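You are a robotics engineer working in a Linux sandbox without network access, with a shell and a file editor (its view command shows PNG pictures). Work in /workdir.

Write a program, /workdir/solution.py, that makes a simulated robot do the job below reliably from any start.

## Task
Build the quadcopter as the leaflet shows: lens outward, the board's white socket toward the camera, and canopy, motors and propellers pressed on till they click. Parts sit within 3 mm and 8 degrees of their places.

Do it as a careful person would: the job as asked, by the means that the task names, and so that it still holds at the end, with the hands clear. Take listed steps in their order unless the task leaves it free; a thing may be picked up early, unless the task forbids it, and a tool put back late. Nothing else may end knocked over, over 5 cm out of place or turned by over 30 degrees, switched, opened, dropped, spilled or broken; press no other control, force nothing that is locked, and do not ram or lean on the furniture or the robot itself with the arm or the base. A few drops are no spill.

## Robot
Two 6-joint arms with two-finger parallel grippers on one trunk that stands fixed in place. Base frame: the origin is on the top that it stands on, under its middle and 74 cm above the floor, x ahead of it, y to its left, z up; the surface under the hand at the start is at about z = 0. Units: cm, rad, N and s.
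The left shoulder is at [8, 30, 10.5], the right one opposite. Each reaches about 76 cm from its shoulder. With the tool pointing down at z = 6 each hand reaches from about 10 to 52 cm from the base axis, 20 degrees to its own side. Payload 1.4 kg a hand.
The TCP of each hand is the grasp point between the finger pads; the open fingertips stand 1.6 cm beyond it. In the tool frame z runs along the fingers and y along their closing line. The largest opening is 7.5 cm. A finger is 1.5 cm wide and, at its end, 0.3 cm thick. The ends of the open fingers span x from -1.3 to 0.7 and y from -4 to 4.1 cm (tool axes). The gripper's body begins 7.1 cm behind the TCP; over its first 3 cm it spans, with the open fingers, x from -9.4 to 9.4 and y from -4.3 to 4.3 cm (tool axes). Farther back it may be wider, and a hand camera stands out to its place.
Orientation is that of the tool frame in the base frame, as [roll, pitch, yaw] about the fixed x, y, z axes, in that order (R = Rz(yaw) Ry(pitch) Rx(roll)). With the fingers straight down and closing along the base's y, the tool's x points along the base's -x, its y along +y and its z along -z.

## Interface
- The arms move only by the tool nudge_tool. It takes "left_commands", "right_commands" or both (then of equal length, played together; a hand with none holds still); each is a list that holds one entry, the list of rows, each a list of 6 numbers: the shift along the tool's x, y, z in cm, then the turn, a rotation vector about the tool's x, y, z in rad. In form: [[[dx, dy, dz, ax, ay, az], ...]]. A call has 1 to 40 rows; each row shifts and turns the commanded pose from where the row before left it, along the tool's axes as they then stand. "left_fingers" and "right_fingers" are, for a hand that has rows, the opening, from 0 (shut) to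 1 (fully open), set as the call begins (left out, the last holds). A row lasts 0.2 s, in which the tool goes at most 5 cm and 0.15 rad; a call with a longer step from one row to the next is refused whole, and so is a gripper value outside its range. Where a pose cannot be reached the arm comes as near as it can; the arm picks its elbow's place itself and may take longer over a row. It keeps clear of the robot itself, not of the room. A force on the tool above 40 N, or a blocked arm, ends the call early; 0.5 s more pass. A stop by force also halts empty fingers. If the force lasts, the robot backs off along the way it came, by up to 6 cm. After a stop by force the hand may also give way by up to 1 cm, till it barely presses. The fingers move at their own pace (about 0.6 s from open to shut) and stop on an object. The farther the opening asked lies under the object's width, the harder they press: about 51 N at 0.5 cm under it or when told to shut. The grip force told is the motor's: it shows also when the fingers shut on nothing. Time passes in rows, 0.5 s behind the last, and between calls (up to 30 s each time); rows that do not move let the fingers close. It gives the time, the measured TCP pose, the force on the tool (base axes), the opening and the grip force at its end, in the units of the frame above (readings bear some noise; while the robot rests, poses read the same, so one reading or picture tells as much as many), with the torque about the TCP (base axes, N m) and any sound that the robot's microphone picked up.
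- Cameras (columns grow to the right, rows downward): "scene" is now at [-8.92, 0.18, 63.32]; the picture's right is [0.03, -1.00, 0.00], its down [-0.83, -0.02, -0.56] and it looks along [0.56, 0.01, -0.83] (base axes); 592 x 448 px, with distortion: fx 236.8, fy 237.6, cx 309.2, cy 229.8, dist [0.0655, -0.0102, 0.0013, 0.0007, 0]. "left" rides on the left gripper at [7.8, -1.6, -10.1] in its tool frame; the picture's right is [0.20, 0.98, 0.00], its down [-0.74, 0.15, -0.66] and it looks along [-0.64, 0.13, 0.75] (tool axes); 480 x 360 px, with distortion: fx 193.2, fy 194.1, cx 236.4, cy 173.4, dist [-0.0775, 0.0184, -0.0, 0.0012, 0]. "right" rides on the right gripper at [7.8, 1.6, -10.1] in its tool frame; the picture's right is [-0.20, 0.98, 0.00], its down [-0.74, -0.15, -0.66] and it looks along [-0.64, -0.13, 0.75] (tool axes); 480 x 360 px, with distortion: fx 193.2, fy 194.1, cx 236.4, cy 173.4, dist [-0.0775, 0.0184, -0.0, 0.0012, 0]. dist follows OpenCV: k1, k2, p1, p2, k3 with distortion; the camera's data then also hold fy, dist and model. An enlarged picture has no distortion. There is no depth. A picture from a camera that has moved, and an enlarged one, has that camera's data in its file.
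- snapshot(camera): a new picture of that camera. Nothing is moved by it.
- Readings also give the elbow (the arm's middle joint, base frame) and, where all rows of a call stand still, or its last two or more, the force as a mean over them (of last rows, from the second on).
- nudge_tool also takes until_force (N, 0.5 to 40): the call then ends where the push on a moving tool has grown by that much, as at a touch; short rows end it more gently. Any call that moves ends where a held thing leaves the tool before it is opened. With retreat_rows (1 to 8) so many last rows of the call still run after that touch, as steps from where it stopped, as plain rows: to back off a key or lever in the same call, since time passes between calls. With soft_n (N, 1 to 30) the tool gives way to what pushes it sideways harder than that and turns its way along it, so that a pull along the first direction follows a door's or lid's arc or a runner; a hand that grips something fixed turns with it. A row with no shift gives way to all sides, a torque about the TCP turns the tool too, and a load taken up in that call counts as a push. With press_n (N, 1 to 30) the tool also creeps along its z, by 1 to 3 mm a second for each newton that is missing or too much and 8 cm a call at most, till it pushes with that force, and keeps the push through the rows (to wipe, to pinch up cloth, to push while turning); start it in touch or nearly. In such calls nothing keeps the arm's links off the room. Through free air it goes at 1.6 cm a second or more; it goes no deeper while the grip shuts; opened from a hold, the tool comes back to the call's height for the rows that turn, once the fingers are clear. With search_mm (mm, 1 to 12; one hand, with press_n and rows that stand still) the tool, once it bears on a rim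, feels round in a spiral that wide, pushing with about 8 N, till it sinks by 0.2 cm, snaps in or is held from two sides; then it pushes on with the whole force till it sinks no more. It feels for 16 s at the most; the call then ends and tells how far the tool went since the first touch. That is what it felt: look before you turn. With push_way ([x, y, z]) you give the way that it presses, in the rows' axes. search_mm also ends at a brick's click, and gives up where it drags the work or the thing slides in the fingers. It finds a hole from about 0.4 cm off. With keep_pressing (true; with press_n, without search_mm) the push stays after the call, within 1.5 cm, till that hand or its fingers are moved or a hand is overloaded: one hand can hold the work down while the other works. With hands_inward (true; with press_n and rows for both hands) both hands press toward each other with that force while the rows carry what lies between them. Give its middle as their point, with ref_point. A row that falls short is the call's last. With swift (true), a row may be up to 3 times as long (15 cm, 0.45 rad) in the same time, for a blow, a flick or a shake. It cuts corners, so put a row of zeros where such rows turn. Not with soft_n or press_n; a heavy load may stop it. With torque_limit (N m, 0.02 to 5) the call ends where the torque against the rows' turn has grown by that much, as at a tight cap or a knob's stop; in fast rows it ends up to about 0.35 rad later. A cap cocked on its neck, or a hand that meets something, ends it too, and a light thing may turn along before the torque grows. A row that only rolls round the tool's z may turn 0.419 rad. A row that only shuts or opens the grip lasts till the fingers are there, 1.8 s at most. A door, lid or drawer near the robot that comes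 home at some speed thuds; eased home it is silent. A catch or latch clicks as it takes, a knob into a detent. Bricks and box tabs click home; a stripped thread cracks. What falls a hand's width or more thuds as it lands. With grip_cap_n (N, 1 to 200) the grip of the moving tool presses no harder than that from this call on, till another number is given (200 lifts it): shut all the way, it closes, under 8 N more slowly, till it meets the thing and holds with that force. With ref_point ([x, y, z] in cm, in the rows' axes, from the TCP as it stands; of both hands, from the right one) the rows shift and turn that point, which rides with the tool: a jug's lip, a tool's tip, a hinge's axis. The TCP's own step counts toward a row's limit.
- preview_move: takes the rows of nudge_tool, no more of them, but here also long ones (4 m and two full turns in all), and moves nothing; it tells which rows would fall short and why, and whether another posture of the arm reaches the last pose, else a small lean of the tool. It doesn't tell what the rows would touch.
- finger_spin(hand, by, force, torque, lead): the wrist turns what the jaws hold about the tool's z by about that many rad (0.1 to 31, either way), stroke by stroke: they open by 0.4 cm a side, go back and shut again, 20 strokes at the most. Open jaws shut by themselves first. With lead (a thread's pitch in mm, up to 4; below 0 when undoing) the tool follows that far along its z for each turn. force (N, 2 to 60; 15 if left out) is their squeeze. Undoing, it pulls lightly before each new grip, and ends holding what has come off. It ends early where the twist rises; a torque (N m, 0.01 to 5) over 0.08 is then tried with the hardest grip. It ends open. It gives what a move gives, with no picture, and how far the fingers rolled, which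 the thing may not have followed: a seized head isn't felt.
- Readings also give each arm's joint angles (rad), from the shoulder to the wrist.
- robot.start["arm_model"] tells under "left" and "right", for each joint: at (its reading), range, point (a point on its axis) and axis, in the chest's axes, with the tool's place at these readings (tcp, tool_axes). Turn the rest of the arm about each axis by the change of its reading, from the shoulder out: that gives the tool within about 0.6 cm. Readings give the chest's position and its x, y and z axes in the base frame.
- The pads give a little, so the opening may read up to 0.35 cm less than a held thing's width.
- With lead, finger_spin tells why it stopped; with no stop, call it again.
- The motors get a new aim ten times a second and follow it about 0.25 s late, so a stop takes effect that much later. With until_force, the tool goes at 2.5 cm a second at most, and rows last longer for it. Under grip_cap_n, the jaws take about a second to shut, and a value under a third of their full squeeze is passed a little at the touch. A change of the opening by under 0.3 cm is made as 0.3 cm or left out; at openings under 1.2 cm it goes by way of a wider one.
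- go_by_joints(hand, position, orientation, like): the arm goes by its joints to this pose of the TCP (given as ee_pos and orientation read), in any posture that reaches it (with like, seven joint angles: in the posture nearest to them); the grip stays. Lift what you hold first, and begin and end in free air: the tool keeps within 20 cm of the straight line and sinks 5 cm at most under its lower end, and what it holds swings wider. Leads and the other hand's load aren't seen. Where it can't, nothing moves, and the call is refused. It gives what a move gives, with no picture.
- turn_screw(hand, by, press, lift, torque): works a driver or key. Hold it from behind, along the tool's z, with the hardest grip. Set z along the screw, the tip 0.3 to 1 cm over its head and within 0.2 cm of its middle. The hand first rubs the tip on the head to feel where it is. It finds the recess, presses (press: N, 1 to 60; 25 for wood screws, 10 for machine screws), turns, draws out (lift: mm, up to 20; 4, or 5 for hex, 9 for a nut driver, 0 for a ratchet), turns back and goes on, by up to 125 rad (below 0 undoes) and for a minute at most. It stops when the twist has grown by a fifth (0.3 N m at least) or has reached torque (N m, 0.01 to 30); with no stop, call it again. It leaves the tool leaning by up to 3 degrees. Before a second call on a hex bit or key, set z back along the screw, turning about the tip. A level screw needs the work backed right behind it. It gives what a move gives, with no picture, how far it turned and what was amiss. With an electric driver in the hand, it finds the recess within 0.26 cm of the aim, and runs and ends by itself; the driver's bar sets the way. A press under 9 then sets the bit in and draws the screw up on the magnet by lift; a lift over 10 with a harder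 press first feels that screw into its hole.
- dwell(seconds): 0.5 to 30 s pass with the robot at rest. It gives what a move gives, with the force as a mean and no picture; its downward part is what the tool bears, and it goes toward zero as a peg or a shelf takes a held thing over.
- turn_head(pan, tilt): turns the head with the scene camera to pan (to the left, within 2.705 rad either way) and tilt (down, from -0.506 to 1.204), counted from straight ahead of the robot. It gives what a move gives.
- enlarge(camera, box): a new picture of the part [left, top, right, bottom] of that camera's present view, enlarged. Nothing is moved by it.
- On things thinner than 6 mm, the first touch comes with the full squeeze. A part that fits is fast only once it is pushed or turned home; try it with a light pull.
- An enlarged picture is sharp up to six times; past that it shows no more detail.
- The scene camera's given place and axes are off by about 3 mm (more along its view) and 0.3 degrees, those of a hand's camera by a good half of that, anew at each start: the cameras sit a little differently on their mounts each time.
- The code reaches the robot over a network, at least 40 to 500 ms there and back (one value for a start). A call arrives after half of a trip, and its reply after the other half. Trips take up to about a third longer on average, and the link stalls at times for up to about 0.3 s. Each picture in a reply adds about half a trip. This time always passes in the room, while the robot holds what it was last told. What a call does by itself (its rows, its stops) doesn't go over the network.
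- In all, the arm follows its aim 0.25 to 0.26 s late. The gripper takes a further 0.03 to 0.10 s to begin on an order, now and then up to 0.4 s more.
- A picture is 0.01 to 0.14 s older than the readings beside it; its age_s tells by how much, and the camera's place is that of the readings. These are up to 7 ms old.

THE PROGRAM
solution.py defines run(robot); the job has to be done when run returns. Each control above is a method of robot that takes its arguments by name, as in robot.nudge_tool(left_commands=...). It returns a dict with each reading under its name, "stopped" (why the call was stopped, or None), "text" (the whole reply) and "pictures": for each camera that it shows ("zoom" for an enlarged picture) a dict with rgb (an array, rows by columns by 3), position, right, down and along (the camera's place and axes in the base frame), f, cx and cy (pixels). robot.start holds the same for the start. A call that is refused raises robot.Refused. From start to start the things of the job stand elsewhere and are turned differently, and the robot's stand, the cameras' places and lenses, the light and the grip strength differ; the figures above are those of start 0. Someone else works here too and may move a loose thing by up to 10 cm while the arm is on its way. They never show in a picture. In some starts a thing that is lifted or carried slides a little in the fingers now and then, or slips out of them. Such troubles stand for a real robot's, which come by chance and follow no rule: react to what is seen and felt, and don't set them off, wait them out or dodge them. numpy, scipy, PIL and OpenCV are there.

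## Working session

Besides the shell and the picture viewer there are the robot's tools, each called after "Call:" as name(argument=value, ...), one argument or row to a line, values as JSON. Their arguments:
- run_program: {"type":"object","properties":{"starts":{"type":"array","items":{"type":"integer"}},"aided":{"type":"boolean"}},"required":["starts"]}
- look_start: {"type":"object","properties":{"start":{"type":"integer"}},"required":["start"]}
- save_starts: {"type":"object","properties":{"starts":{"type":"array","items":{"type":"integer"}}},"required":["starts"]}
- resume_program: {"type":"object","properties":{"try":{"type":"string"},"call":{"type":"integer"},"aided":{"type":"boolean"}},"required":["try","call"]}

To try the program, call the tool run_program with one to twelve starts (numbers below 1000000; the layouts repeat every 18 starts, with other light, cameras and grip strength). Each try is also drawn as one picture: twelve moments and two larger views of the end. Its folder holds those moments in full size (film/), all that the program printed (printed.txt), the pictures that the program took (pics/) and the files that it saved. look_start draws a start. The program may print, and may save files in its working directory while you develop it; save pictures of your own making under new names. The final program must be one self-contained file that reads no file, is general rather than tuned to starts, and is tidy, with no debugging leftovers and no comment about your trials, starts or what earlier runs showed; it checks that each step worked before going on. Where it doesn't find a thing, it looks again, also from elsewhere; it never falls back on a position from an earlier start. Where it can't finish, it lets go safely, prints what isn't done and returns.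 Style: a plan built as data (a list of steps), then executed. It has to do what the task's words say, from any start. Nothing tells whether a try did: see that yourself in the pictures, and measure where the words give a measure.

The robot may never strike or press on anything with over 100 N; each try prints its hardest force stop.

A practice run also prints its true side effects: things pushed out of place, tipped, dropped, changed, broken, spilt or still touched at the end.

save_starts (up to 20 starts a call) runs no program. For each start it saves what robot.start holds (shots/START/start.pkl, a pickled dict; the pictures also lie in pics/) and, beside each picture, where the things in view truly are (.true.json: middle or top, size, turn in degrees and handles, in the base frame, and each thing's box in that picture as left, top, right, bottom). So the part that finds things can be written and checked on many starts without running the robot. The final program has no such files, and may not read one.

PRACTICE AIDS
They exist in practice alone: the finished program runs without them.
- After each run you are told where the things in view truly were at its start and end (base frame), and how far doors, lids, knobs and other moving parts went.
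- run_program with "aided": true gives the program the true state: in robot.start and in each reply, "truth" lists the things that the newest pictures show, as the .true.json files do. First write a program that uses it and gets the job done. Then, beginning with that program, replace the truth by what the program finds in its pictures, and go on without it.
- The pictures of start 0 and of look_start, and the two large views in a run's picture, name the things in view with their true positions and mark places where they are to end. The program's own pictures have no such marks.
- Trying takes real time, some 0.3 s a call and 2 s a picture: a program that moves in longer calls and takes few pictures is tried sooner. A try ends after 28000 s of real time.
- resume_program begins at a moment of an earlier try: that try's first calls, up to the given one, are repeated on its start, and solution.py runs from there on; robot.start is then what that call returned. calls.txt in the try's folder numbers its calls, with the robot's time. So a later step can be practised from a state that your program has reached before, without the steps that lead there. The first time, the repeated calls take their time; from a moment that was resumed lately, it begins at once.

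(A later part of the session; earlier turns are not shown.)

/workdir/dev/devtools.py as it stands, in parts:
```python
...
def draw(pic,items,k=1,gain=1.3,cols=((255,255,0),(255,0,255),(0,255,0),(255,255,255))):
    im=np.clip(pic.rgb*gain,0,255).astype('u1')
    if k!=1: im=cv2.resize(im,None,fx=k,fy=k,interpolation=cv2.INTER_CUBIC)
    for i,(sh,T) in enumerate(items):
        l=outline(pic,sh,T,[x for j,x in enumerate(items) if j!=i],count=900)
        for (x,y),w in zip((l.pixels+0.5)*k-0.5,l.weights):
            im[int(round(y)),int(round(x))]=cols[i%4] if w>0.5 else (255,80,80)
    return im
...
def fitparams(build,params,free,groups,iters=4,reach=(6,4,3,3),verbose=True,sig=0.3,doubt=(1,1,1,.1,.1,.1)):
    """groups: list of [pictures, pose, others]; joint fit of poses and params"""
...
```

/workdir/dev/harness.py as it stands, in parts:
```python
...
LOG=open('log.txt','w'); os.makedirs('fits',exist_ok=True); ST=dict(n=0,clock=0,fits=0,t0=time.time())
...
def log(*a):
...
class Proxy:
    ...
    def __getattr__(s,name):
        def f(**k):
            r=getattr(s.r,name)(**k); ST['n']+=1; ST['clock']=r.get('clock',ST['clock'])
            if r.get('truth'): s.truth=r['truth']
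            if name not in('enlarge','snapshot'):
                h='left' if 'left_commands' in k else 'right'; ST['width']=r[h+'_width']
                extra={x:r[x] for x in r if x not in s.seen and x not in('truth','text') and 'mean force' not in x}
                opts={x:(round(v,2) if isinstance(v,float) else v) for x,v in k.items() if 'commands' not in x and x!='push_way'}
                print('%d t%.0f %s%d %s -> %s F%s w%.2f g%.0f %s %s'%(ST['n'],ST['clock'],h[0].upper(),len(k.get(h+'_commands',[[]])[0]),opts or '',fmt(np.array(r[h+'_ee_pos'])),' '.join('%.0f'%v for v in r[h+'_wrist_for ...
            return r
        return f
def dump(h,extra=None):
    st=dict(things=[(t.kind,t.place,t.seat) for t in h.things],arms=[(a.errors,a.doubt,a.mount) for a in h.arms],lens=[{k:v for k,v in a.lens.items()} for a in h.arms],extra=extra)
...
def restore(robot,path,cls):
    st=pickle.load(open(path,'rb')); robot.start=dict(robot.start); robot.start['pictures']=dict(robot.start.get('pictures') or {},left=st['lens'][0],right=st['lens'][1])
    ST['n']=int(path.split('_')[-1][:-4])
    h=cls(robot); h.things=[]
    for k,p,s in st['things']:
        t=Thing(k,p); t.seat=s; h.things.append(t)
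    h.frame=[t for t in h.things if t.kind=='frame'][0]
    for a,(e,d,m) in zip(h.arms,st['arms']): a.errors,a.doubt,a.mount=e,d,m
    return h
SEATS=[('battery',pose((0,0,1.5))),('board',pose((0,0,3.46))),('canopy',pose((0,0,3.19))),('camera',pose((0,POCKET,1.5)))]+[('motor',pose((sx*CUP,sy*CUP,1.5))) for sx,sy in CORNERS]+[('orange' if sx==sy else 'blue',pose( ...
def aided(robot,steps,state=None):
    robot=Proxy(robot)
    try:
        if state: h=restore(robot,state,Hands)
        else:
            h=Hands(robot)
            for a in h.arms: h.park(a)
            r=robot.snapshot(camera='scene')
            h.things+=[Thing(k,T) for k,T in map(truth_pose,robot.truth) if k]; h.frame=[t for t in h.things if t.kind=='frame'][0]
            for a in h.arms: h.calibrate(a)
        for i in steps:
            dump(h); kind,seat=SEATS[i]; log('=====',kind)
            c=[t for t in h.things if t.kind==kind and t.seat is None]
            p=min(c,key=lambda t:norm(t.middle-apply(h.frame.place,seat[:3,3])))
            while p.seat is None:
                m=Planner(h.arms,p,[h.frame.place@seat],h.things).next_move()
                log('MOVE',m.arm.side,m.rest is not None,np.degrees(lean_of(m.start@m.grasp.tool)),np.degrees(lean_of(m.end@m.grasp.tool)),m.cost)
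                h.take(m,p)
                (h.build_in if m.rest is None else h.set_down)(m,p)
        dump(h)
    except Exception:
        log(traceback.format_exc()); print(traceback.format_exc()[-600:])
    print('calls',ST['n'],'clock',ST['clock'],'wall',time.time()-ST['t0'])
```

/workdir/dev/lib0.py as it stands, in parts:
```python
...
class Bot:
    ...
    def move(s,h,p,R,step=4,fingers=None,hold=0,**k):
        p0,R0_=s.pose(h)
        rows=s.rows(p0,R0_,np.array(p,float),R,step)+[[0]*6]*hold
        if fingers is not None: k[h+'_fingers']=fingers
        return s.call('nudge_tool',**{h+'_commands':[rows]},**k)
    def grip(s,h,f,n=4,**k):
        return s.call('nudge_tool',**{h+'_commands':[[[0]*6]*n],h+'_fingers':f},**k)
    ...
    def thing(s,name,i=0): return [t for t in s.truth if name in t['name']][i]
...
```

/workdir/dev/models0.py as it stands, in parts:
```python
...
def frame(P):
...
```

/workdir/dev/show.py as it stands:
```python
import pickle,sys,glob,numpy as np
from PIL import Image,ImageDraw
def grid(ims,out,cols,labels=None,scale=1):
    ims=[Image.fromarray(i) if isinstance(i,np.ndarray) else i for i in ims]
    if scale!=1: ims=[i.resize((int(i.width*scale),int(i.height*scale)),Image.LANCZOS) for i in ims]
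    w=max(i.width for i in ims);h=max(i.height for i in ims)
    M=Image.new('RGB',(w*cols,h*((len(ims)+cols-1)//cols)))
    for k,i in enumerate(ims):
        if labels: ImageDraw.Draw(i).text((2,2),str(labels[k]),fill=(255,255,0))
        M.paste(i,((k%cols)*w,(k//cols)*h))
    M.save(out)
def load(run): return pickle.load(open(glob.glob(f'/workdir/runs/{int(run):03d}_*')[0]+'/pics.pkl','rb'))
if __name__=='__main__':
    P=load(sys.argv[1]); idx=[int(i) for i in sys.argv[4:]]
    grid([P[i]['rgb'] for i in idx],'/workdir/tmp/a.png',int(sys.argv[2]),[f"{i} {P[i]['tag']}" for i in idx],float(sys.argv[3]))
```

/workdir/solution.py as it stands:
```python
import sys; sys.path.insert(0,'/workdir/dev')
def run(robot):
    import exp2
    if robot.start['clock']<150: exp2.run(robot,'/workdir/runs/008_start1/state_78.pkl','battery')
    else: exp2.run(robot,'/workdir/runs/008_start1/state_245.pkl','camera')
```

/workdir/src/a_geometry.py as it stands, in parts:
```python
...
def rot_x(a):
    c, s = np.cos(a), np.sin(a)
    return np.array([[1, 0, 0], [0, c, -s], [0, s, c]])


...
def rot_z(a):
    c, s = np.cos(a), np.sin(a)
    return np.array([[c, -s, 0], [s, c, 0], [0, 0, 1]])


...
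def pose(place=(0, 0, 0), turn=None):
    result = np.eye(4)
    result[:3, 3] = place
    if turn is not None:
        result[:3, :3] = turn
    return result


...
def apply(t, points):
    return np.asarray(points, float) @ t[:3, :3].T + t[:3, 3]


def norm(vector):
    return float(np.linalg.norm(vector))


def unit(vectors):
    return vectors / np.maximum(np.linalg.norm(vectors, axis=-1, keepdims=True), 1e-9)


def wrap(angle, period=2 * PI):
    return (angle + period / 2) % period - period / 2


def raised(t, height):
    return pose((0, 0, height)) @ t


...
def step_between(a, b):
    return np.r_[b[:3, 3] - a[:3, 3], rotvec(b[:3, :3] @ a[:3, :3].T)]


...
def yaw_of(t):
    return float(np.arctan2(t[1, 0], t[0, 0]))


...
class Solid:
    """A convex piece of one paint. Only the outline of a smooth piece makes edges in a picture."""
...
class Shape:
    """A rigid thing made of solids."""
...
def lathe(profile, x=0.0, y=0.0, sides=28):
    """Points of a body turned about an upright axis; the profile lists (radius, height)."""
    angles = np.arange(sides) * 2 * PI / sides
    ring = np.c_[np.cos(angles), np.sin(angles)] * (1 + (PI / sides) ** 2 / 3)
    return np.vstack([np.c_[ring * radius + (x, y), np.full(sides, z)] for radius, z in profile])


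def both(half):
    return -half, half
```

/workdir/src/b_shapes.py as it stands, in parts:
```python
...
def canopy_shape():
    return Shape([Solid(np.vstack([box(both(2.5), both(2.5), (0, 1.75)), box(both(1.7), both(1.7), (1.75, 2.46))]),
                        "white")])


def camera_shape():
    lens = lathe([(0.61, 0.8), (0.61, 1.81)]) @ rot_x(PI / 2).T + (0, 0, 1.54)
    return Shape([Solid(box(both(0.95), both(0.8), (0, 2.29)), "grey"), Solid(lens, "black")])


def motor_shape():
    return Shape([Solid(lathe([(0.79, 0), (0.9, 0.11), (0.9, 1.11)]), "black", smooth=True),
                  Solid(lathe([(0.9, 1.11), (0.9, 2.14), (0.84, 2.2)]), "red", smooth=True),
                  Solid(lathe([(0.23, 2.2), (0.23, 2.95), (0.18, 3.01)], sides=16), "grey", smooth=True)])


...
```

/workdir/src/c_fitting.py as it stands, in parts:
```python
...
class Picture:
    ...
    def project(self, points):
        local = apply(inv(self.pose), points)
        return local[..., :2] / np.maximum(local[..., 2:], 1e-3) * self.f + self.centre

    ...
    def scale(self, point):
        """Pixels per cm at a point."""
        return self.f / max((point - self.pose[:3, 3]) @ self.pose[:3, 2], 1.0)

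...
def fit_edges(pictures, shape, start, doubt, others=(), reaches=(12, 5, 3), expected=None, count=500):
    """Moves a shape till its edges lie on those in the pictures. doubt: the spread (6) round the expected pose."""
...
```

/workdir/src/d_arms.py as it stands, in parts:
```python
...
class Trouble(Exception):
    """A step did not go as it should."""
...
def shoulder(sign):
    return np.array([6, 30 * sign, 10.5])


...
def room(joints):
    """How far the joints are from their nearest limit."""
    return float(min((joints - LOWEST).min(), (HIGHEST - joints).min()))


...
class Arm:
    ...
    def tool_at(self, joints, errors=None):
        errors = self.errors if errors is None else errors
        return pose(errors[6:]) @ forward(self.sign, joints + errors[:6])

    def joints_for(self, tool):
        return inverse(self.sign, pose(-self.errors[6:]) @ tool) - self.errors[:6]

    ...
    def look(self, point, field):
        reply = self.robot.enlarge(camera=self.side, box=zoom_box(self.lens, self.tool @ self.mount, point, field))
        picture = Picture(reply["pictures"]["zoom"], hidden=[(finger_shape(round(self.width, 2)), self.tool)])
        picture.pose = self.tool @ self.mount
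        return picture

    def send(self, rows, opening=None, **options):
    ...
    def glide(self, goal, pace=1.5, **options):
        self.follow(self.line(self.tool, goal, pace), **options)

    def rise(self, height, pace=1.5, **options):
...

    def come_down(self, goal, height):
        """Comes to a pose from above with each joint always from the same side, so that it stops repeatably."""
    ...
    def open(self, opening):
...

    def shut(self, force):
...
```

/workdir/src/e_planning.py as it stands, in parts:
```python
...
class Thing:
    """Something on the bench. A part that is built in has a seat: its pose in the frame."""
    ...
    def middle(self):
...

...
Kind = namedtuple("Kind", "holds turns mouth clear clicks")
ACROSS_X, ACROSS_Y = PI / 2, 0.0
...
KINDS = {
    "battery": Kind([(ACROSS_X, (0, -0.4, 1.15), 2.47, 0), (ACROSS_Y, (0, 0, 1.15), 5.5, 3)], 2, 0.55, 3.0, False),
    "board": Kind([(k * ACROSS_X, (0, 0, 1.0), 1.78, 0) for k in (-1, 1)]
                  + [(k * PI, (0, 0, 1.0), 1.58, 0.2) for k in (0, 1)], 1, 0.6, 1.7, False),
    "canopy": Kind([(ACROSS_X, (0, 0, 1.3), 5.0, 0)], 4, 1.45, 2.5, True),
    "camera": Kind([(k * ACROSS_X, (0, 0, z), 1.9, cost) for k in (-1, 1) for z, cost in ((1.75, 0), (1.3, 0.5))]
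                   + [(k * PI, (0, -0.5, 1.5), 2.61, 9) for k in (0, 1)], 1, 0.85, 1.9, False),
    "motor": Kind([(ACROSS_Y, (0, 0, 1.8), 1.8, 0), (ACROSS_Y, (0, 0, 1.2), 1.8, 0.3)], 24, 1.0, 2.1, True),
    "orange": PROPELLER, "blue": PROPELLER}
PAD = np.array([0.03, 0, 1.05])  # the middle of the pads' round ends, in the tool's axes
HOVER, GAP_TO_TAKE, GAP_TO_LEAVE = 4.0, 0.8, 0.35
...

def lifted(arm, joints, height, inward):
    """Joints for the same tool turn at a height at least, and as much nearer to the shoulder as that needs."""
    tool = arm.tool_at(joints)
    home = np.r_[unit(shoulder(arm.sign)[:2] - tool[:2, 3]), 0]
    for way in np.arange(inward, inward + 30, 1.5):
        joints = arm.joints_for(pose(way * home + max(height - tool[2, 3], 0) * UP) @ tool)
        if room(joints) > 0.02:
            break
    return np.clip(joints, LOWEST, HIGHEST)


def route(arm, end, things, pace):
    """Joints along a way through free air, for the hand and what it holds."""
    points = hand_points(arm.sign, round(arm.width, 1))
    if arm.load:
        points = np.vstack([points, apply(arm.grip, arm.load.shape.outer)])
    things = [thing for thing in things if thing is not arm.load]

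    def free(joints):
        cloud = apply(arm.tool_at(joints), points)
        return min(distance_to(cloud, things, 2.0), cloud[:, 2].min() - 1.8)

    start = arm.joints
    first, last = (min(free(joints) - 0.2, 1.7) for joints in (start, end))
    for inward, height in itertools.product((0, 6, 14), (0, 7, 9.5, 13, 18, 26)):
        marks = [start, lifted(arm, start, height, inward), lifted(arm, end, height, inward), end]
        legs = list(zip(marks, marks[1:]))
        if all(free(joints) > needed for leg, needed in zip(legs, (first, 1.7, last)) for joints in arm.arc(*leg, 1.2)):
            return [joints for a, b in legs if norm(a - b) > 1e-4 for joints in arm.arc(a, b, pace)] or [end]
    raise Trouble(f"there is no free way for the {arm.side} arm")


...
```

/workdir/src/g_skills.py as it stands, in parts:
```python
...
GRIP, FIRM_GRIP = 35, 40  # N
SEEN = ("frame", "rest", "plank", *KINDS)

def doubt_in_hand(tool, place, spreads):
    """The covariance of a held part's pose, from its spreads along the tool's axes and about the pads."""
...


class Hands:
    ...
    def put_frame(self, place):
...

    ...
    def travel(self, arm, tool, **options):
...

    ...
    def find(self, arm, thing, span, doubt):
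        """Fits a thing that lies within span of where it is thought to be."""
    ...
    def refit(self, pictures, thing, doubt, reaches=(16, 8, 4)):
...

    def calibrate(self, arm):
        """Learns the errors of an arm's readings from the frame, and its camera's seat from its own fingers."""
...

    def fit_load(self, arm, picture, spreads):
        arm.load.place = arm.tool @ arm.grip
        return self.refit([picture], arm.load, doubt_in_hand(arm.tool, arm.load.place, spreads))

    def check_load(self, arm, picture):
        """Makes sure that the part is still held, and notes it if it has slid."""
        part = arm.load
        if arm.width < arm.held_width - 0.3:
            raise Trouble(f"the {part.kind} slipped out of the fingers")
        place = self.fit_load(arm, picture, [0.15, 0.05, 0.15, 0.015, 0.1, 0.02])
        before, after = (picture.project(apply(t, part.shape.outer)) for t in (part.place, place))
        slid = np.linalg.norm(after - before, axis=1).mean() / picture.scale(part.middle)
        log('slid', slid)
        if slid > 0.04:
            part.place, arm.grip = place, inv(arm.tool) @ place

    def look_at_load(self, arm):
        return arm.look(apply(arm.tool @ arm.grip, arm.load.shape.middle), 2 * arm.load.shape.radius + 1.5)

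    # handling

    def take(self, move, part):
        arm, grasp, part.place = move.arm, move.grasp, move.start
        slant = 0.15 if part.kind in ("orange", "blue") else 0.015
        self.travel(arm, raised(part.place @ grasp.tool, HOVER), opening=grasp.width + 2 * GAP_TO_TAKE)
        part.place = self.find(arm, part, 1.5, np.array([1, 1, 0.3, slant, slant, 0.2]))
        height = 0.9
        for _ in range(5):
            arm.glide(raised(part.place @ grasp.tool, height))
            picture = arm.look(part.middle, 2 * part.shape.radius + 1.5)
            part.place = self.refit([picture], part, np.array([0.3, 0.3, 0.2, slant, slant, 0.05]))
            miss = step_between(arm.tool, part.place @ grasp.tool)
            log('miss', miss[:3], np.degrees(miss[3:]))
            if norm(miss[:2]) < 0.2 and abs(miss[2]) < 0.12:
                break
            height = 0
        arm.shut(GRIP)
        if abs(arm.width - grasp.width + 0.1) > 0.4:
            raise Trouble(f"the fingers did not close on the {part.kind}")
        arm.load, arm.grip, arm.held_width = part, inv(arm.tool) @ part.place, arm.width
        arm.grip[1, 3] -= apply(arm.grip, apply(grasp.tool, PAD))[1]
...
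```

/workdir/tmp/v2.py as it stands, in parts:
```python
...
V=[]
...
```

View /workdir/tmp/a.png

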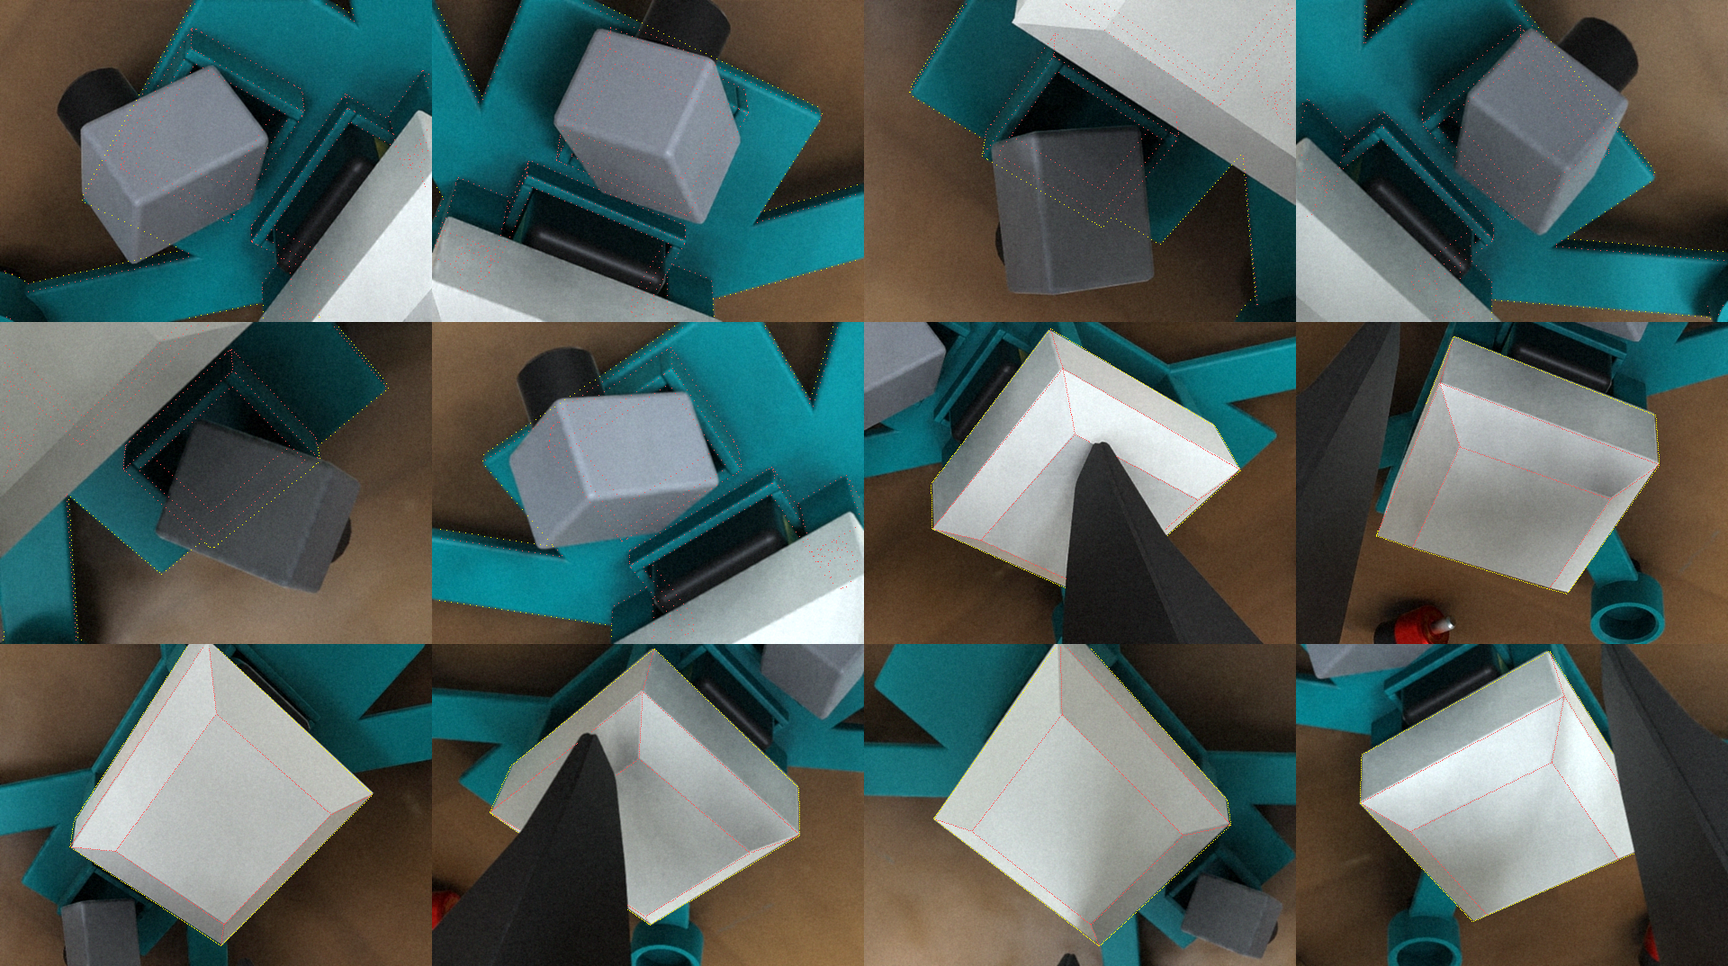

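```bash
cd /workdir; cat > tmp/v3.py <<'E'
import sys; sys.path.insert(0,'/workdir/dev')
from devtools import *
import models0 as M
exec(open('tmp/v2.py').read().split("if __name__")[0])
for v,w in zip(V,pickle.load(open('tmp/v011.pkl','rb'))):
    for p,q in zip(v,w): p.pose=q[3]
NP=dict(a=2.5,b=2.5,h1=1.75,h=2.46,ta=1.7,tb=1.7)
G=[[[v[2] for v in V],pose((0,0,3.3)),[]]]
P=fitparams(M.canopy,NP,list(NP),G,reach=(8,5,4,3),sig=0.1); print(step_between(pose(),G[0][1]))
C=G[0][1]
# camera: search start
sh=Shape([Solid(box(both(.95),both(.8),(0,2.4),0.1),'grey'),Solid(lathe([(0.61,0.8),(0.61,1.8)])@rot_x(PI/2).T+(0,0,1.54),'black')])
best=None
for a in (-0.7,-0.5,-.3,.3,0.5,0.7):
  for ax in (0,1):
    for z in (1.9,2.2):
      T=pose((0,-4.7,z),rot(np.eye(3)[ax]*a))
      f=fit_edges([v[0] for v in V[:4]],sh,T,np.array([1,1,1,.3,.3,.3]),[(SHAPES['canopy'],C),(SHAPES['frame'],pose())],(20,14,8,4),count=150)
      if best is None or f.match>best.match: best=f
print(best.match,step_between(pose(),best.pose))
def camera(P):
    lens=lathe([(P['lr'],P['d']),(P['lr'],P['ll']-P['lc']),(P['lr']-P['lc'],P['ll'])])@rot_x(PI/2).T+[0,0,P['lz']]
    return Shape([Solid(box(both(P['w']),both(P['d']),(0,P['h']),P['r']),'grey',smooth=True),Solid(lens,'black',smooth=True)])
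CP=dict(w=0.95,d=0.8,h=2.4,r=0.1,lr=0.6,lz=1.55,ll=1.8,lc=0.05)
G=[[[v[1] for v in V],best.pose,[(SHAPES['canopy'],C),(SHAPES['frame'],pose())]]]
Q=fitparams(camera,CP,list(CP),G,iters=5,reach=(16,10,6,4,3),sig=0.1); print(step_between(pose(),G[0][1]))
grid([draw(v[1],[(camera(Q),G[0][1]),(SHAPES['frame'],pose()),(SHAPES['canopy'],C)]) for v in V],'tmp/a.png',3)
E
python3 tmp/v3.py
```

```text
match 0.90 rms 0.54; 
a=2.494(0.001), b=2.506(0.001), h1=1.771(0.003), h=2.468(0.003), ta=1.699(0.002), tb=1.700(0.002)
[0.005 0.017 3.253 0.004 0.    0.008]
0.8619517183534474 [-0.428 -4.513  2.622  0.783  0.596  0.151]
match 0.88 rms 0.61; 
w=0.956(0.001), d=0.804(0.001), h=2.418(0.002), r=0.134(0.003), lr=0.610(0.001), lz=1.632(0.002), ll=1.786(0.006), lc=0.066(0.008)
[-0.438 -4.503  2.637  0.792  0.614  0.143]
```

View /workdir/tmp/a.png

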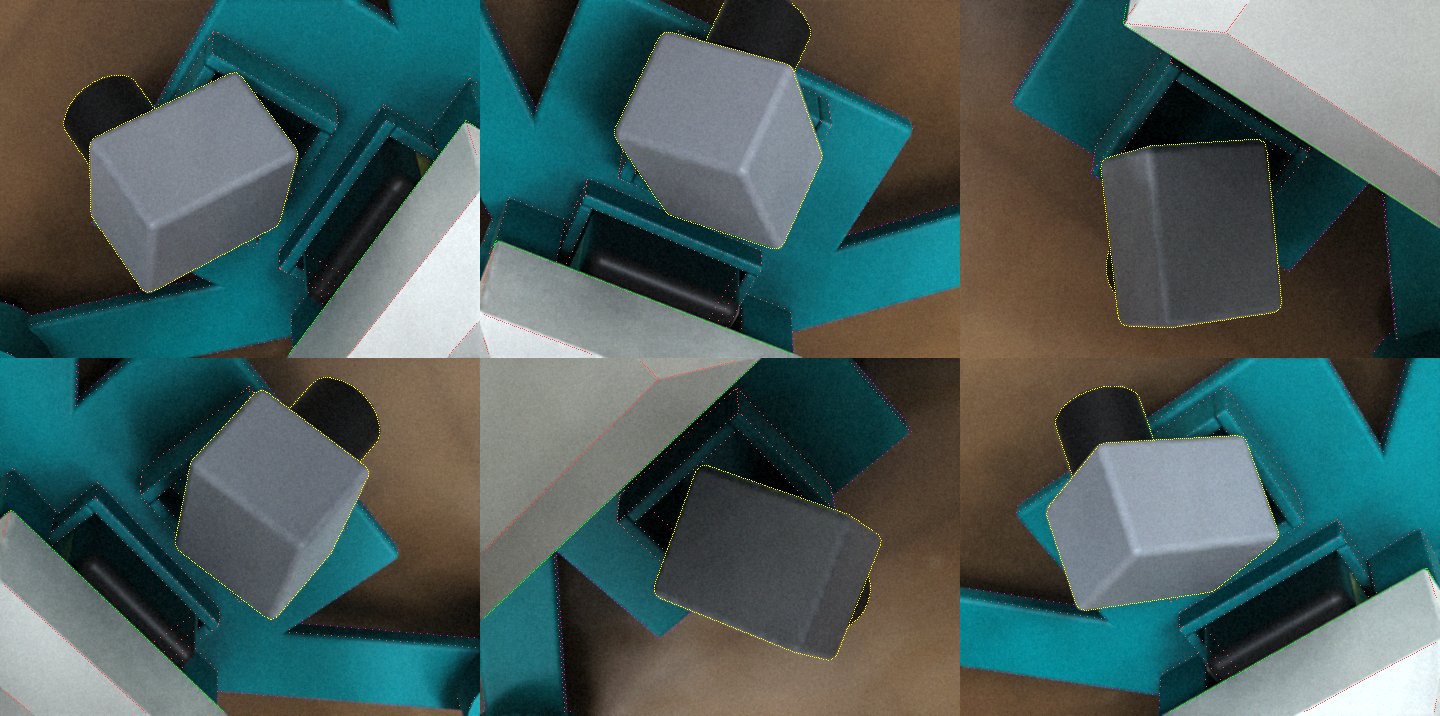

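```bash
cd /workdir; python3 - <<'E'
s=open('src/b_shapes.py').read()
a=s.index("def camera_shape"); b=s.index("def motor_shape")
s=s[:a]+'''def camera_shape():
    lens = lathe([(0.607, 0.8), (0.607, 1.73), (0.545, 1.79)]) @ rot_x(PI / 2).T + (0, 0, 1.625)
    return Shape([Solid(box(both(0.954), both(0.804), (0, 2.41), 0.13), "grey", smooth=True),
                  Solid(lens, "black", smooth=True)])


'''+s[b:]
s=s.replace("(0, 1.75)), box(both(1.7), both(1.7), (1.75, 2.46))","(0, 1.77)), box(both(1.7), both(1.7), (1.77, 2.47))")
open('src/b_shapes.py','w').write(s)
E
grep -v "^  #" runs/008_start1/log.txt | sed -n 12,120p | grep -v slid | cut -c1-150
```

```text
15 t26 R9 {'right_fingers': 1.0} -> [24.54 5.23 9.96] F-0 -2 1 w7.50 g0  
errors [-0.01 0.38 0.72 -0.93 -1.36 0.25] [-0.02 -0.22 -0.01]
17 t31 R18 {'right_fingers': 1.0} -> [20.27 7.17 9.49] F-1 -0 -1 w7.50 g0  
errors [-0.06 0.24 0.98 -1.01 -1.40 0.10] [-0.02 -0.18 -0.01]
STATE 18
===== battery
MOVE left False 6.00 6.00 1.17
19 t34 R13  -> [25.40 -29.88 32.77] F-0 0 0 w7.50 g0  
20 t38 L13 {'left_fingers': 0.54} -> [31.57 32.61 6.81] F-0 0 1 w4.10 g0  
22 t39 L3  -> [31.42 33.51 3.39] F-0 0 1 w4.10 g0  
miss [-0.08 -0.05 -0.99] [0.42 0.14 -0.91]
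24 t40 L1  -> [31.34 33.47 2.35] F1 1 1 w4.10 g0  
miss [0.01 -0.13 0.03] [0.19 0.36 -0.04]
26 t44 L5 {'grip_cap_n': 15, 'left_fingers': 0.0} -> [31.30 33.58 2.31] F-0 -1 0 w2.44 g17  
27 t45 L3  -> [31.29 33.55 6.19] F0 0 -1 w2.44 g17  
grip [0.24 0.02 -0.13 -0.00 0.01 0.00]
29 t49 L14  -> [22.09 6.91 8.02] F1 0 -1 w2.44 g16  
33 t51 L5  -> [21.97 6.95 6.97] F0 0 0 w2.44 g17  
miss [0.06 -0.05 -0.07] [0.48 0.08 0.13]
36 t54 L7  -> [22.20 6.83 4.71] F0 -1 1 w2.44 g17  
miss [-0.15 0.02 0.04] [-0.38 0.56 -0.48]
39 t57 L8  -> [21.96 6.85 4.71] F0 1 0 w2.44 g17  
miss [0.05 -0.05 0.17] [0.18 -0.77 -0.02]
42 t60 L8  -> [22.04 6.70 4.95] F0 0 0 w2.44 g17  
miss [-0.06 0.14 -0.13] [0.23 0.52 -0.14]
45 t63 L8  -> [22.02 6.94 4.71] F-0 1 -1 w2.44 g17  
miss [0.01 -0.17 0.19] [-0.64 -0.91 -0.38]
48 t66 L8  -> [22.08 6.75 5.01] F1 -1 -1 w2.44 g17  
miss [-0.01 0.15 -0.24] [0.19 0.95 0.46]
51 t69 L8  -> [21.97 6.86 4.83] F0 0 0 w2.44 g17  
miss [0.07 -0.04 0.07] [0.24 -0.71 -0.27]
54 t72 L8  -> [21.94 6.82 4.80] F0 0 0 w2.44 g17  
miss [0.01 -0.05 0.09] [0.08 0.03 0.26]
57 t73 L1  -> [21.96 6.80 4.58] F0 -1 1 w2.44 g17  
sinking [-0.00 0.03 0.55] [-0.07 -0.11 -0.32]
60 t75 L1  -> [22.00 6.87 4.37] F1 1 6 w2.45 g17  
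sinking [0.01 0.02 0.36] [-0.33 0.54 -0.32]
63 t76 L1  -> [22.03 6.86 4.14] F1 1 6 w2.45 g17  
sinking [-0.02 -0.00 0.22] [-1.42 3.84 -0.08]
66 t78 L1  -> [22.02 6.87 4.04] F1 -1 16 w2.44 g17  
sinking [-0.02 0.01 0.16] [-0.92 5.08 0.02]
69 t80 L1  -> [22.04 6.90 3.98] F1 1 23 w2.45 g17  
sinking [-0.01 0.01 0.14] [-0.95 5.15 0.13]
72 t81 L1  -> [21.98 6.91 3.73] F0 2 24 w2.46 g19  
sinking [-0.08 -0.01 0.20] [-0.82 5.46 0.25]
75 t83 L2 {'grip_cap_n': 200, 'left_fingers': 0.43} -> [21.81 6.88 3.39] F-2 -2 12 w3.25 g0  
76 t84 L3  -> [22.04 6.77 6.76] F0 0 -0 w3.26 g0  
seated [-0.05 -0.02 0.20] [-1.60 4.39 -0.40]
STATE 78
===== board
MOVE left False 0.00 0.31 1.47
79 t87 L8 {'left_fingers': 0.45} -> [35.96 23.86 7.90] F0 0 1 w3.26 g0  
81 t89 L3  -> [36.17 23.96 4.32] F1 0 2 w3.26 g0  
miss [-0.09 0.16 -0.93] [0.27 -0.39 0.31]
83 t90 L1  -> [36.09 24.02 3.40] F-1 -1 0 w3.26 g0  
miss [-0.04 0.14 -0.07] [0.27 -0.11 0.24]
85 t93 L5 {'grip_cap_n': 15, 'left_fingers': 0.0} -> [36.17 24.04 3.37] F1 0 2 w1.73 g14  
86 t94 L3  -> [36.11 24.03 7.05] F-0 -0 -1 w1.73 g15  
grip [0.18 0.01 -0.02 -0.00 0.01 -0.00]
88 t97 L8  -> [22.66 6.94 10.17] F-0 -1 0 w1.73 g15  
92 t100 L6  -> [22.46 7.07 7.64] F0 -1 0 w1.73 g14  
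miss [0.03 -0.11 -0.01] [0.38 -0.13 -0.11]
95 t102 L5  -> [22.46 6.86 6.87] F0 0 0 w1.73 g14  
miss [0.05 0.05 -0.05] [-0.19 0.01 0.32]
98 t105 L5  -> [22.57 6.87 6.78] F-0 1 2 w1.73 g15  
miss [-0.07 0.06 0.01] [-0.25 -0.00 -0.21]
101 t107 L5  -> [22.51 6.98 6.81] F1 -0 0 w1.73 g15  
miss [0.01 -0.03 0.00] [0.13 -0.10 0.22]
104 t109 L1  -> [22.45 6.97 6.50] F0 0 1 w1.73 g15  
sinking [-0.04 0.04 0.62] [-0.22 0.01 -0.30]
107 t110 L1  -> [22.49 6.96 6.20] F0 0 -1 w1.73 g14  
sinking [-0.04 0.04 0.30] [-0.21 0.15 -0.31]
110 t112 L1  -> [22.54 6.99 5.98] F-0 1 3 w1.73 g14  
sinking [-0.03 0.01 0.10] [-0.19 0.10 -0.32]
113 t114 L1  -> [22.56 6.99 5.83] F1 0 10 w1.73 g15  
sinking [-0.04 -0.00 0.04] [-0.46 1.43 -0.39]
116 t115 L1  -> [22.50 6.97 5.78] F2 1 17 w1.73 g14  
sinking [-0.04 0.00 0.04] [-0.40 1.40 -0.35]
119 t117 L1  -> [22.44 6.98 5.72] F2 1 22 w1.73 g15  
sinking [-0.04 -0.00 0.04] [-0.37 1.39 -0.37]
122 t118 L1  -> [22.42 6.95 5.35] F3 2 26 w1.77 g17  
sinking [-0.05 -0.01 0.03] [-0.39 1.52 0.09]
125 t120 L2 {'grip_cap_n': 200, 'left_fingers': 0.34} -> [22.43 6.71 5.37] F3 1 24 w2.55 g0  
126 t122 L3  -> [22.46 6.89 8.45] F0 -0 -0 w2.55 g0  
seated [-0.06 0.04 0.00] [-0.21 1.44 0.04]
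STATE 128
===== canopy
MOVE left False 18.00 17.89 2.76
129 t124 L7 {'left_fingers': 0.88} -> [45.86 -2.40 7.05] F2 -2 -0 w6.54 g0  
131 t126 L3  -> [45.65 -1.69 3.68] F2 -2 -0 w6.54 g0  
miss [0.15 -0.04 -0.93] [0.04 -0.31 0.15]
133 t127 L1  -> [45.95 -1.72 3.02] F-2 2 -0 w6.54 g0  
miss [-0.25 -0.05 -0.42] [-0.10 0.85 -0.24]
135 t129 L1  -> [45.74 -1.76 2.59] F0 0 0 w6.54 g0  
miss [-0.09 -0.13 0.06] [-0.29 0.28 -0.18]
137 t132 L5 {'grip_cap_n': 15, 'left_fingers': 0.0} -> [45.80 -1.85 2.64] F2 -1 3 w4.95 g11  
138 t133 L3  -> [45.74 -1.81 6.58] F-2 2 -0 w4.95 g11  
grip [0.12 -0.01 -0.05 0.01 0.00 0.01]
140 t136 L11  -> [22.31 7.28 9.81] F1 -1 1 w4.95 g12  
144 t139 L5  -> [22.48 6.91 8.59] F0 0 1 w4.95 g12  
miss [0.01 0.05 -0.24] [0.55 0.03 0.58]
147 t141 L5  -> [22.48 6.98 7.58] F0 0 1 w4.95 g11  
miss [0.04 -0.02 0.04] [-0.06 -0.06 -0.06]
150 t144 L5  -> [22.57 6.87 7.60] F0 -0 1 w4.95 g12  
miss [-0.08 0.07 0.03] [-0.02 -0.11 -0.02]
153 t146 L5  -> [22.46 6.91 7.65] F0 -0 0 w4.95 g11  
miss [0.01 0.03 -0.06] [0.06 -0.12 0.06]
156 t147 L1  -> [22.43 6.95 7.32] F1 -1 0 w4.95 g11  
sinking [-0.06 0.03 1.46] [0.07 0.14 -0.01]
```

```bash
cd /workdir; python3 - <<'E'
s=open('src/e_planning.py').read()
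a=s.index("def lifted"); b=s.index("def route")
s=s[:a]+'''def fence(things):
    """Walls round the things on the bench: the hands keep inside them, as nothing is known of what lies beyond."""
    middles = np.array([thing.middle for thing in things])
    far = max(thing.middle[0] + (7 if thing.kind == "leaflet" else 12) for thing in things)
    right, left = min(middles[:, 1].min() - 15, -43), max(middles[:, 1].max() + 15, 43)
    xs, ys = (-40, 110), both(110)
    return Shape([Solid(box(x, y, (0, 90)), "wall") for x, y in (((far, 110), ys), (xs, (-110, right)), (xs, (left, 110)))])


def lifted(arm, joints, height, inward):
    """Joints for the same tool turn at a height at least, and as much nearer to the shoulder as that needs."""
    tool = arm.tool_at(joints)
    home = np.r_[(shoulder(arm.sign) - apply(tool, -HAND))[:2], 0]
    for way in np.minimum(np.arange(inward, inward + 30, 1.5), max(norm(home) - 14, 0)):
        joints = arm.joints_for(pose(way * unit(home) + max(height - tool[2, 3], 0) * UP) @ tool)
        if room(joints) > 0.02:
            break
    return np.clip(joints, LOWEST, HIGHEST)


'''+s[b:]
s=s.replace('''"battery": Kind([(ACROSS_X, (0, -0.4, 1.15), 2.47, 0), (ACROSS_Y, (0, 0, 1.15), 5.5, 3)], 2, 0.55, 3.0, False)''','''"battery": Kind([(ACROSS_X, (0, 0, 1.15), 2.5, 0), (ACROSS_Y, (0, 0, 1.15), 5.5, 3)], 2, 0.51, 3.0, False)''')
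s=s.replace('1.58, 0.2) for k in (0, 1)], 1, 0.6, 1.7, False)','1.58, 0.2) for k in (0, 1)], 1, 0.55, 1.7, False)')
s=s.replace('5.0, 0)], 4, 1.45, 2.5, True)','5.0, 0)], 4, 0.42, 2.3, True)').replace('2.61, 9) for k in (0, 1)], 1, 0.85, 1.9, False)','2.6, 9) for k in (0, 1)], 1, 0.83, 1.9, False)').replace('24, 1.0, 2.1, True','24, 0.94, 2.1, True')
open('src/e_planning.py','w').write(s)
E
grep -n "battery\": Kind" -A8 src/e_planning.py
```

```text
25:    "battery": Kind([(ACROSS_X, (0, 0, 1.15), 2.5, 0), (ACROSS_Y, (0, 0, 1.15), 5.5, 3)], 2, 0.51, 3.0, False),
26-    "board": Kind([(k * ACROSS_X, (0, 0, 1.0), 1.78, 0) for k in (-1, 1)]
27-                  + [(k * PI, (0, 0, 1.0), 1.58, 0.2) for k in (0, 1)], 1, 0.55, 1.7, False),
28-    "canopy": Kind([(ACROSS_X, (0, 0, 1.3), 5.0, 0)], 4, 0.42, 2.3, True),
29-    "camera": Kind([(k * ACROSS_X, (0, 0, z), 1.9, cost) for k in (-1, 1) for z, cost in ((1.75, 0), (1.3, 0.5))]
30-                   + [(k * PI, (0, -0.5, 1.5), 2.6, 9) for k in (0, 1)], 1, 0.83, 1.9, False),
31-    "motor": Kind([(ACROSS_Y, (0, 0, 1.8), 1.8, 0), (ACROSS_Y, (0, 0, 1.2), 1.8, 0.3)], 24, 0.94, 2.1, True),
32-    "orange": PROPELLER, "blue": PROPELLER}
33-PAD = np.array([0.03, 0, 1.05])  # the middle of the pads' round ends, in the tool's axes
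```

```bash
cd /workdir; sed -i 's/"battery": Kind(\[(ACROSS_X, (0, 0, 1.15), 2.5, 0)/"battery": Kind([(ACROSS_X, (0, -0.4, 1.15), 2.5, 0)/' src/e_planning.py
python3 - <<'E'
s=open('src/g_skills.py').read()
a=s.index("    def fit_load"); 
s=s[:a]+'''    def fit_load(self, arm, picture, spreads):
        arm.load.place = arm.tool @ arm.grip
        return self.refit([picture], arm.load, doubt_in_hand(arm.tool, arm.load.place, spreads), (12, 6, 3))

    def look_at_load(self, arm):
        return arm.look(apply(arm.tool @ arm.grip, arm.load.shape.middle), 2 * arm.load.shape.radius + 1.2)

    def slide_of_load(self, arm, picture):
        """How far the held part has slid in a picture, and its pose now."""
        part = arm.load
        if arm.width < arm.held_width - 0.3:
            raise Trouble(f"the {part.kind} slipped out of the fingers")
        place = self.fit_load(arm, picture, [0.1, 0.03, 0.1, 0.01, 0.1, 0.01])
        before, after = (picture.project(apply(t, part.shape.outer)) for t in (part.place, place))
        slide = np.linalg.norm(after - before, axis=1).mean() / picture.scale(part.middle)
        log('slide', slide)
        return slide, place

    def check_load(self, arm, picture=None):
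        """Makes sure that the part is still held, and notes it if it has slid."""
        if picture and self.slide_of_load(arm, picture)[0] < 0.05:
            return
        slide, place = self.slide_of_load(arm, self.look_at_load(arm))
        if slide > 0.03:
            arm.load.place, arm.grip = place, inv(arm.tool) @ place

    # handling

    def take(self, move, part):
        arm, grasp, part.place = move.arm, move.grasp, move.start
        slant = 0.15 if part.kind in ("orange", "blue") else 0.015
        self.travel(arm, raised(part.place @ grasp.tool, HOVER), opening=grasp.width + 2 * GAP_TO_TAKE)
        part.place = self.find(arm, part, 1.5, np.array([1, 1, 0.3, slant, slant, 0.2]))
        height = 0.9
        for _ in range(5):
            arm.glide(raised(part.place @ grasp.tool, height))
            picture = arm.look(part.middle, 2 * part.shape.radius + 1.2)
            part.place = self.refit([picture], part, np.array([0.3, 0.3, 0.2, slant, slant, 0.05]))
            miss = step_between(arm.tool, part.place @ grasp.tool)
            log('miss', miss[:3], np.degrees(miss[3:]))
            if norm(miss[:2]) < 0.2 and abs(miss[2]) < 0.12:
                break
            height = 0
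        arm.shut(GRIP)
        if abs(arm.width - grasp.width + 0.1) > 0.4:
            raise Trouble(f"the fingers did not close on the {part.kind}")
        arm.load, arm.grip, arm.held_width = part, inv(arm.tool) @ part.place, arm.width
        arm.grip[1, 3] -= apply(arm.grip, apply(grasp.tool, PAD))[1]
        arm.rise(HOVER)
        picture = self.look_at_load(arm)
        arm.grip = inv(arm.tool) @ self.fit_load(arm, picture, [0.1, 0.1, 0.1, 0.015, 0.03, 0.05])
        log('grip', step_between(inv(grasp.tool), arm.grip))

    def let_go(self, arm):
        arm.open(arm.held_width + 2 * GAP_TO_LEAVE + 0.1)
        arm.load = None
        arm.rise(HOVER)

    def push(self, arm, force, rows=8):
        arm.send([STILL] * rows, press_n=force, push_way=[float(v) for v in -arm.tool[2, :3]])

    def set_down(self, move, part):
        arm = move.arm
        self.travel(arm, raised(move.end @ inv(arm.grip), HOVER))
        self.check_load(arm)
        lowest = apply(move.end, part.shape.outer)[:, 2].min()
        arm.glide(raised(move.end @ inv(arm.grip), 0.5 - lowest))
        self.push(arm, 2)
        log('landed', step_between(move.end, arm.tool @ arm.grip))
        self.look_at_load(arm)
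        self.let_go(arm)
        part.place = move.rest
        part.place = self.find(arm, part, 1.5, np.array([1, 1, 0.3, 0.015, 0.015, 0.2]))

    def miss(self, arm, seat):
        """The step from a seat to the held part, as the hand's camera sees the frame and the part now."""
        arm.load.place = arm.tool @ arm.grip
        picture = arm.look(apply(self.frame.place, seat[:3, 3] * 0.75), 12)
        self.put_frame(self.refit([picture], self.frame, np.array([0.3, 0.3, 0.1, 0.004, 0.004, 0.03]), (12, 6, 3)))
        self.check_load(arm, picture)
        miss = step_between(self.frame.place @ seat, arm.tool @ arm.grip)
        log('miss', miss[:3], np.degrees(miss[3:]), 'F', arm.force)
        return miss

    def line_up(self, arm, seat, height, allowed):
        """Holds the part at a height over a seat."""
        for attempt in range(6):
            arm.come_down(raised(self.frame.place @ seat @ inv(arm.grip), height), 0.8)
            miss = self.miss(arm, seat)
            if norm(miss[:2]) + abs(miss[5]) * arm.load.shape.radius / 2 < allowed * (1 + attempt / 4):
                break
        return miss

    def enter(self, arm, seat):
        """Gets the part into the mouth of its seat. Where it catches on the rim, it tries again a little aside."""
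        kind = KINDS[arm.load.kind]
        self.line_up(arm, seat, kind.clear, 0.3)
        away = unit((self.frame.place @ seat - arm.tool @ arm.mount)[:2, 3]) @ self.frame.place[:2, :2]
        for ahead, aside in OTHER_AIMS:
            aim = pose((*(ahead * away + aside * away[::-1] * (-1, 1)), 0)) @ seat
            miss = self.line_up(arm, aim, kind.mouth + 0.3, 0.045)
            arm.rise(kind.mouth - 0.32 - miss[2], 0.25)
            miss = self.miss(arm, seat)
            highest = miss[2] + norm(miss[3:5]) * arm.load.shape.radius / 2
            log('ENTER', arm.load.kind, ahead, aside, kind.mouth - highest)
            if highest < kind.mouth - 0.17:
                return miss
        raise Trouble(f"the {arm.load.kind} does not go in")

    def build_in(self, move, part):
        arm, kind, seat = move.arm, KINDS[part.kind], inv(self.frame.place) @ move.end
        self.travel(arm, raised(move.end @ inv(arm.grip), HOVER))
        self.check_load(arm)
        self.put_frame(self.find(arm, self.frame, 1.5, np.array([1, 1, 0.4, 0.02, 0.02, 0.05])))
        miss = self.enter(arm, seat)
        arm.rise(-max(miss[2], 0.05), 0.25)
        self.miss(arm, seat)
        if kind.clicks:
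            for force in (5, 10, 20, 30):
                self.push(arm, force)
                self.miss(arm, seat)
            self.push(arm, 1)
        self.let_go(arm)
        self.put_frame(self.find(arm, self.frame, 1.0, np.array([1, 1, 0.4, 0.02, 0.02, 0.05])))
        part.place = self.refit([arm.look(part.middle, 2 * part.shape.radius + 1.5)], part, np.array([0.2] * 3 + [0.05] * 3))
        miss = step_between(self.frame.place @ seat, part.place)
        log('SEATED', part.kind, miss[:3], np.degrees(miss[3:]))
        part.seat = inv(self.frame.place) @ part.place
'''
s=s.replace('SEEN = (','OTHER_AIMS = [(0, 0), (0.07, 0), (-0.07, 0), (0, 0.07), (0, -0.07), (0.14, 0), (-0.14, 0), (0, 0)]  # ahead, aside\nSEEN = (')
open('src/g_skills.py','w').write(s)
s=open('dev/harness.py').read()
s=s.replace("pose((0,0,3.46))","pose((0,0,3.43))").replace("pose((0,0,3.19))","pose((0,0,3.17))")
s=s.replace("""            for a in h.arms: h.calibrate(a)""","""            h.things.append(Thing('fence',pose(),fence(h.things)))
            for a in h.arms: h.calibrate(a)""")
s=s.replace("""        t=Thing(k,p); t.seat=s; h.things.append(t)
""","""        if k=='fence': continue
        t=Thing(k,p); t.seat=s; h.things.append(t)
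    h.things.append(Thing('fence',pose(),fence(h.things)))
""")
s=s.replace("""            c=[t for t in h.things if t.kind==kind and t.seat is None]
""","""            c=[t for t in h.things if t.kind==kind and t.seat is None]
            base={'canopy':'board','orange':'motor','blue':'motor'}.get(kind)
            b=[t for t in h.things if t.kind==base and t.seat is not None and norm((t.seat-seat)[:2,3])<1]
            if b: seat=pose((*b[0].seat[:2,3],seat[2,3]),rot_z(wrap(yaw_of(b[0].seat),PI/2)*(kind=='canopy')))
""")
s=s.replace("extra or ''),file=LOG,flush=True)","extra or ''),file=LOG,flush=True)\n                for l in r['text'].split('\\n'):\n                    if any(w in l.lower() for w in('sound','click','heard','thud')): print('   TEXT',l[:200],file=LOG,flush=True)")
open('dev/harness.py','w').write(s)
open('solution.py','w').write('''import sys; sys.path.insert(0,'/workdir/dev')
def run(robot):
    import harness
    harness.aided(robot,[0,1,2,3,4,8])
''')
E
python3 -c "
import sys; sys.path.insert(0,'/workdir/dev')
import devtools"
```

```text
(no output)
```

Call:
run_program(
  starts=[1],
  aided=true,
)

```text
start 1: the program ran to its end; ended at 195 s after 182 calls; force stops 0; side effects: none; picture: runs/012_start1/film.png
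truly, at the start (base frame, cm): quadcopter frame middle [22.8, 7.4, 2.0], turned -81.0 degrees; flight battery middle [31.4, 34.0, 0.8], turned 176.0 degrees; flight board middle [36.0, 24.3, 1.9], turned -122.0 degrees; flight camera middle [23.3, 33.1, 1.2], turned 50.0 degrees; quadcopter motor middle [38.2, 15.3, 0.9], turned -116.0 degrees; quadcopter motor middle [44.7, 46.0, 0.9], turned 5.0 degrees; quadcopter motor middle [34.6, 9.6, 0.9], turned 155.0 degrees; quadcopter motor middle [46.6, 17.0, 0.9], turned 178.0 degrees; orange propeller middle [42.4, -29.5, 0.6], turned 14.0 degrees; blue propeller middle [17.6, -15.4, 0.6], turned -137.0 degrees; orange propeller middle [40.9, 4.0, 0.6], turned -96.0 degrees; blue propeller middle [34.0, -13.8, 1.5], turned 95.0 degrees; white canopy middle [46.1, -1.6, 1.3], turned -90.0 degrees; board rest middle [36.0, 24.3, 0.7], turned -122.0 degrees; propeller board middle [34.8, -14.5, 0.8], turned -90.0 degrees; quadcopter leaflet middle [60.9, 10.0, 13.3], turned -90.0 degrees
truly, at the end (base frame, cm): quadcopter frame middle [22.8, 7.0, 2.0], turned -81.0 degrees; flight battery middle [22.8, 7.0, 2.4], turned 98.0 degrees; flight board middle [22.9, 6.9, 4.1], turned -81.0 degrees; flight camera middle [23.3, 33.1, 1.2], turned 50.0 degrees; quadcopter motor middle [38.2, 15.3, 0.9], turned -116.0 degrees; quadcopter motor middle [44.7, 46.0, 0.9], turned 5.0 degrees; quadcopter motor middle [34.6, 9.6, 0.9], turned 155.0 degrees; quadcopter motor middle [46.6, 17.0, 0.9], turned 178.0 degrees; orange propeller middle [42.4, -29.5, 0.6], turned 14.0 degrees; blue propeller middle [17.6, -15.4, 0.6], turned -137.0 degrees; orange propeller middle [40.9, 4.0, 0.6], turned -96.0 degrees; blue propeller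 middle [34.0, -13.8, 1.5], turned 95.0 degrees; white canopy middle [22.8, 7.0, 4.5], turned -171.0 degrees; board rest middle [36.0, 24.3, 0.7], turned -122.0 degrees; propeller board middle [34.8, -14.5, 0.8], turned -90.0 degrees; quadcopter leaflet middle [60.9, 10.0, 13.3], turned -90.0 degrees
 74, in aided
    (h.build_in if m.rest is None else h.set_down)(m,p)
    ~~~~~~~~~~~~~~~~~~~~~~~~~~~~~~~~~~~~~~~~~~~~~~^^^^^
  File "/workdir/src/g_skills.py", line 209, in build_in
    part.place = self.refit([arm.look(part.middle, 2 * part.shape.radius + 1.5)], part, np.array([0.2] * 3 + [0.05] * 3))
                 ~~~~~~~~~~^^^^^^^^^^^^^^^^^^^^^^^^^^^^^^^^^^^^^^^^^^^^^^^^^^^^^^^^^^^^^^^^^^^^^^^^^^^^^^^^^^^^^^^^^^^^^^
  File "/workdir/src/g_skills.py", line 63, in refit
    raise Trouble(f"the {thing.kind} is not where it should be")
devtools.Trouble: the canopy is not where it should be

calls 182 clock 194.1 wall 413.0496394634247
```

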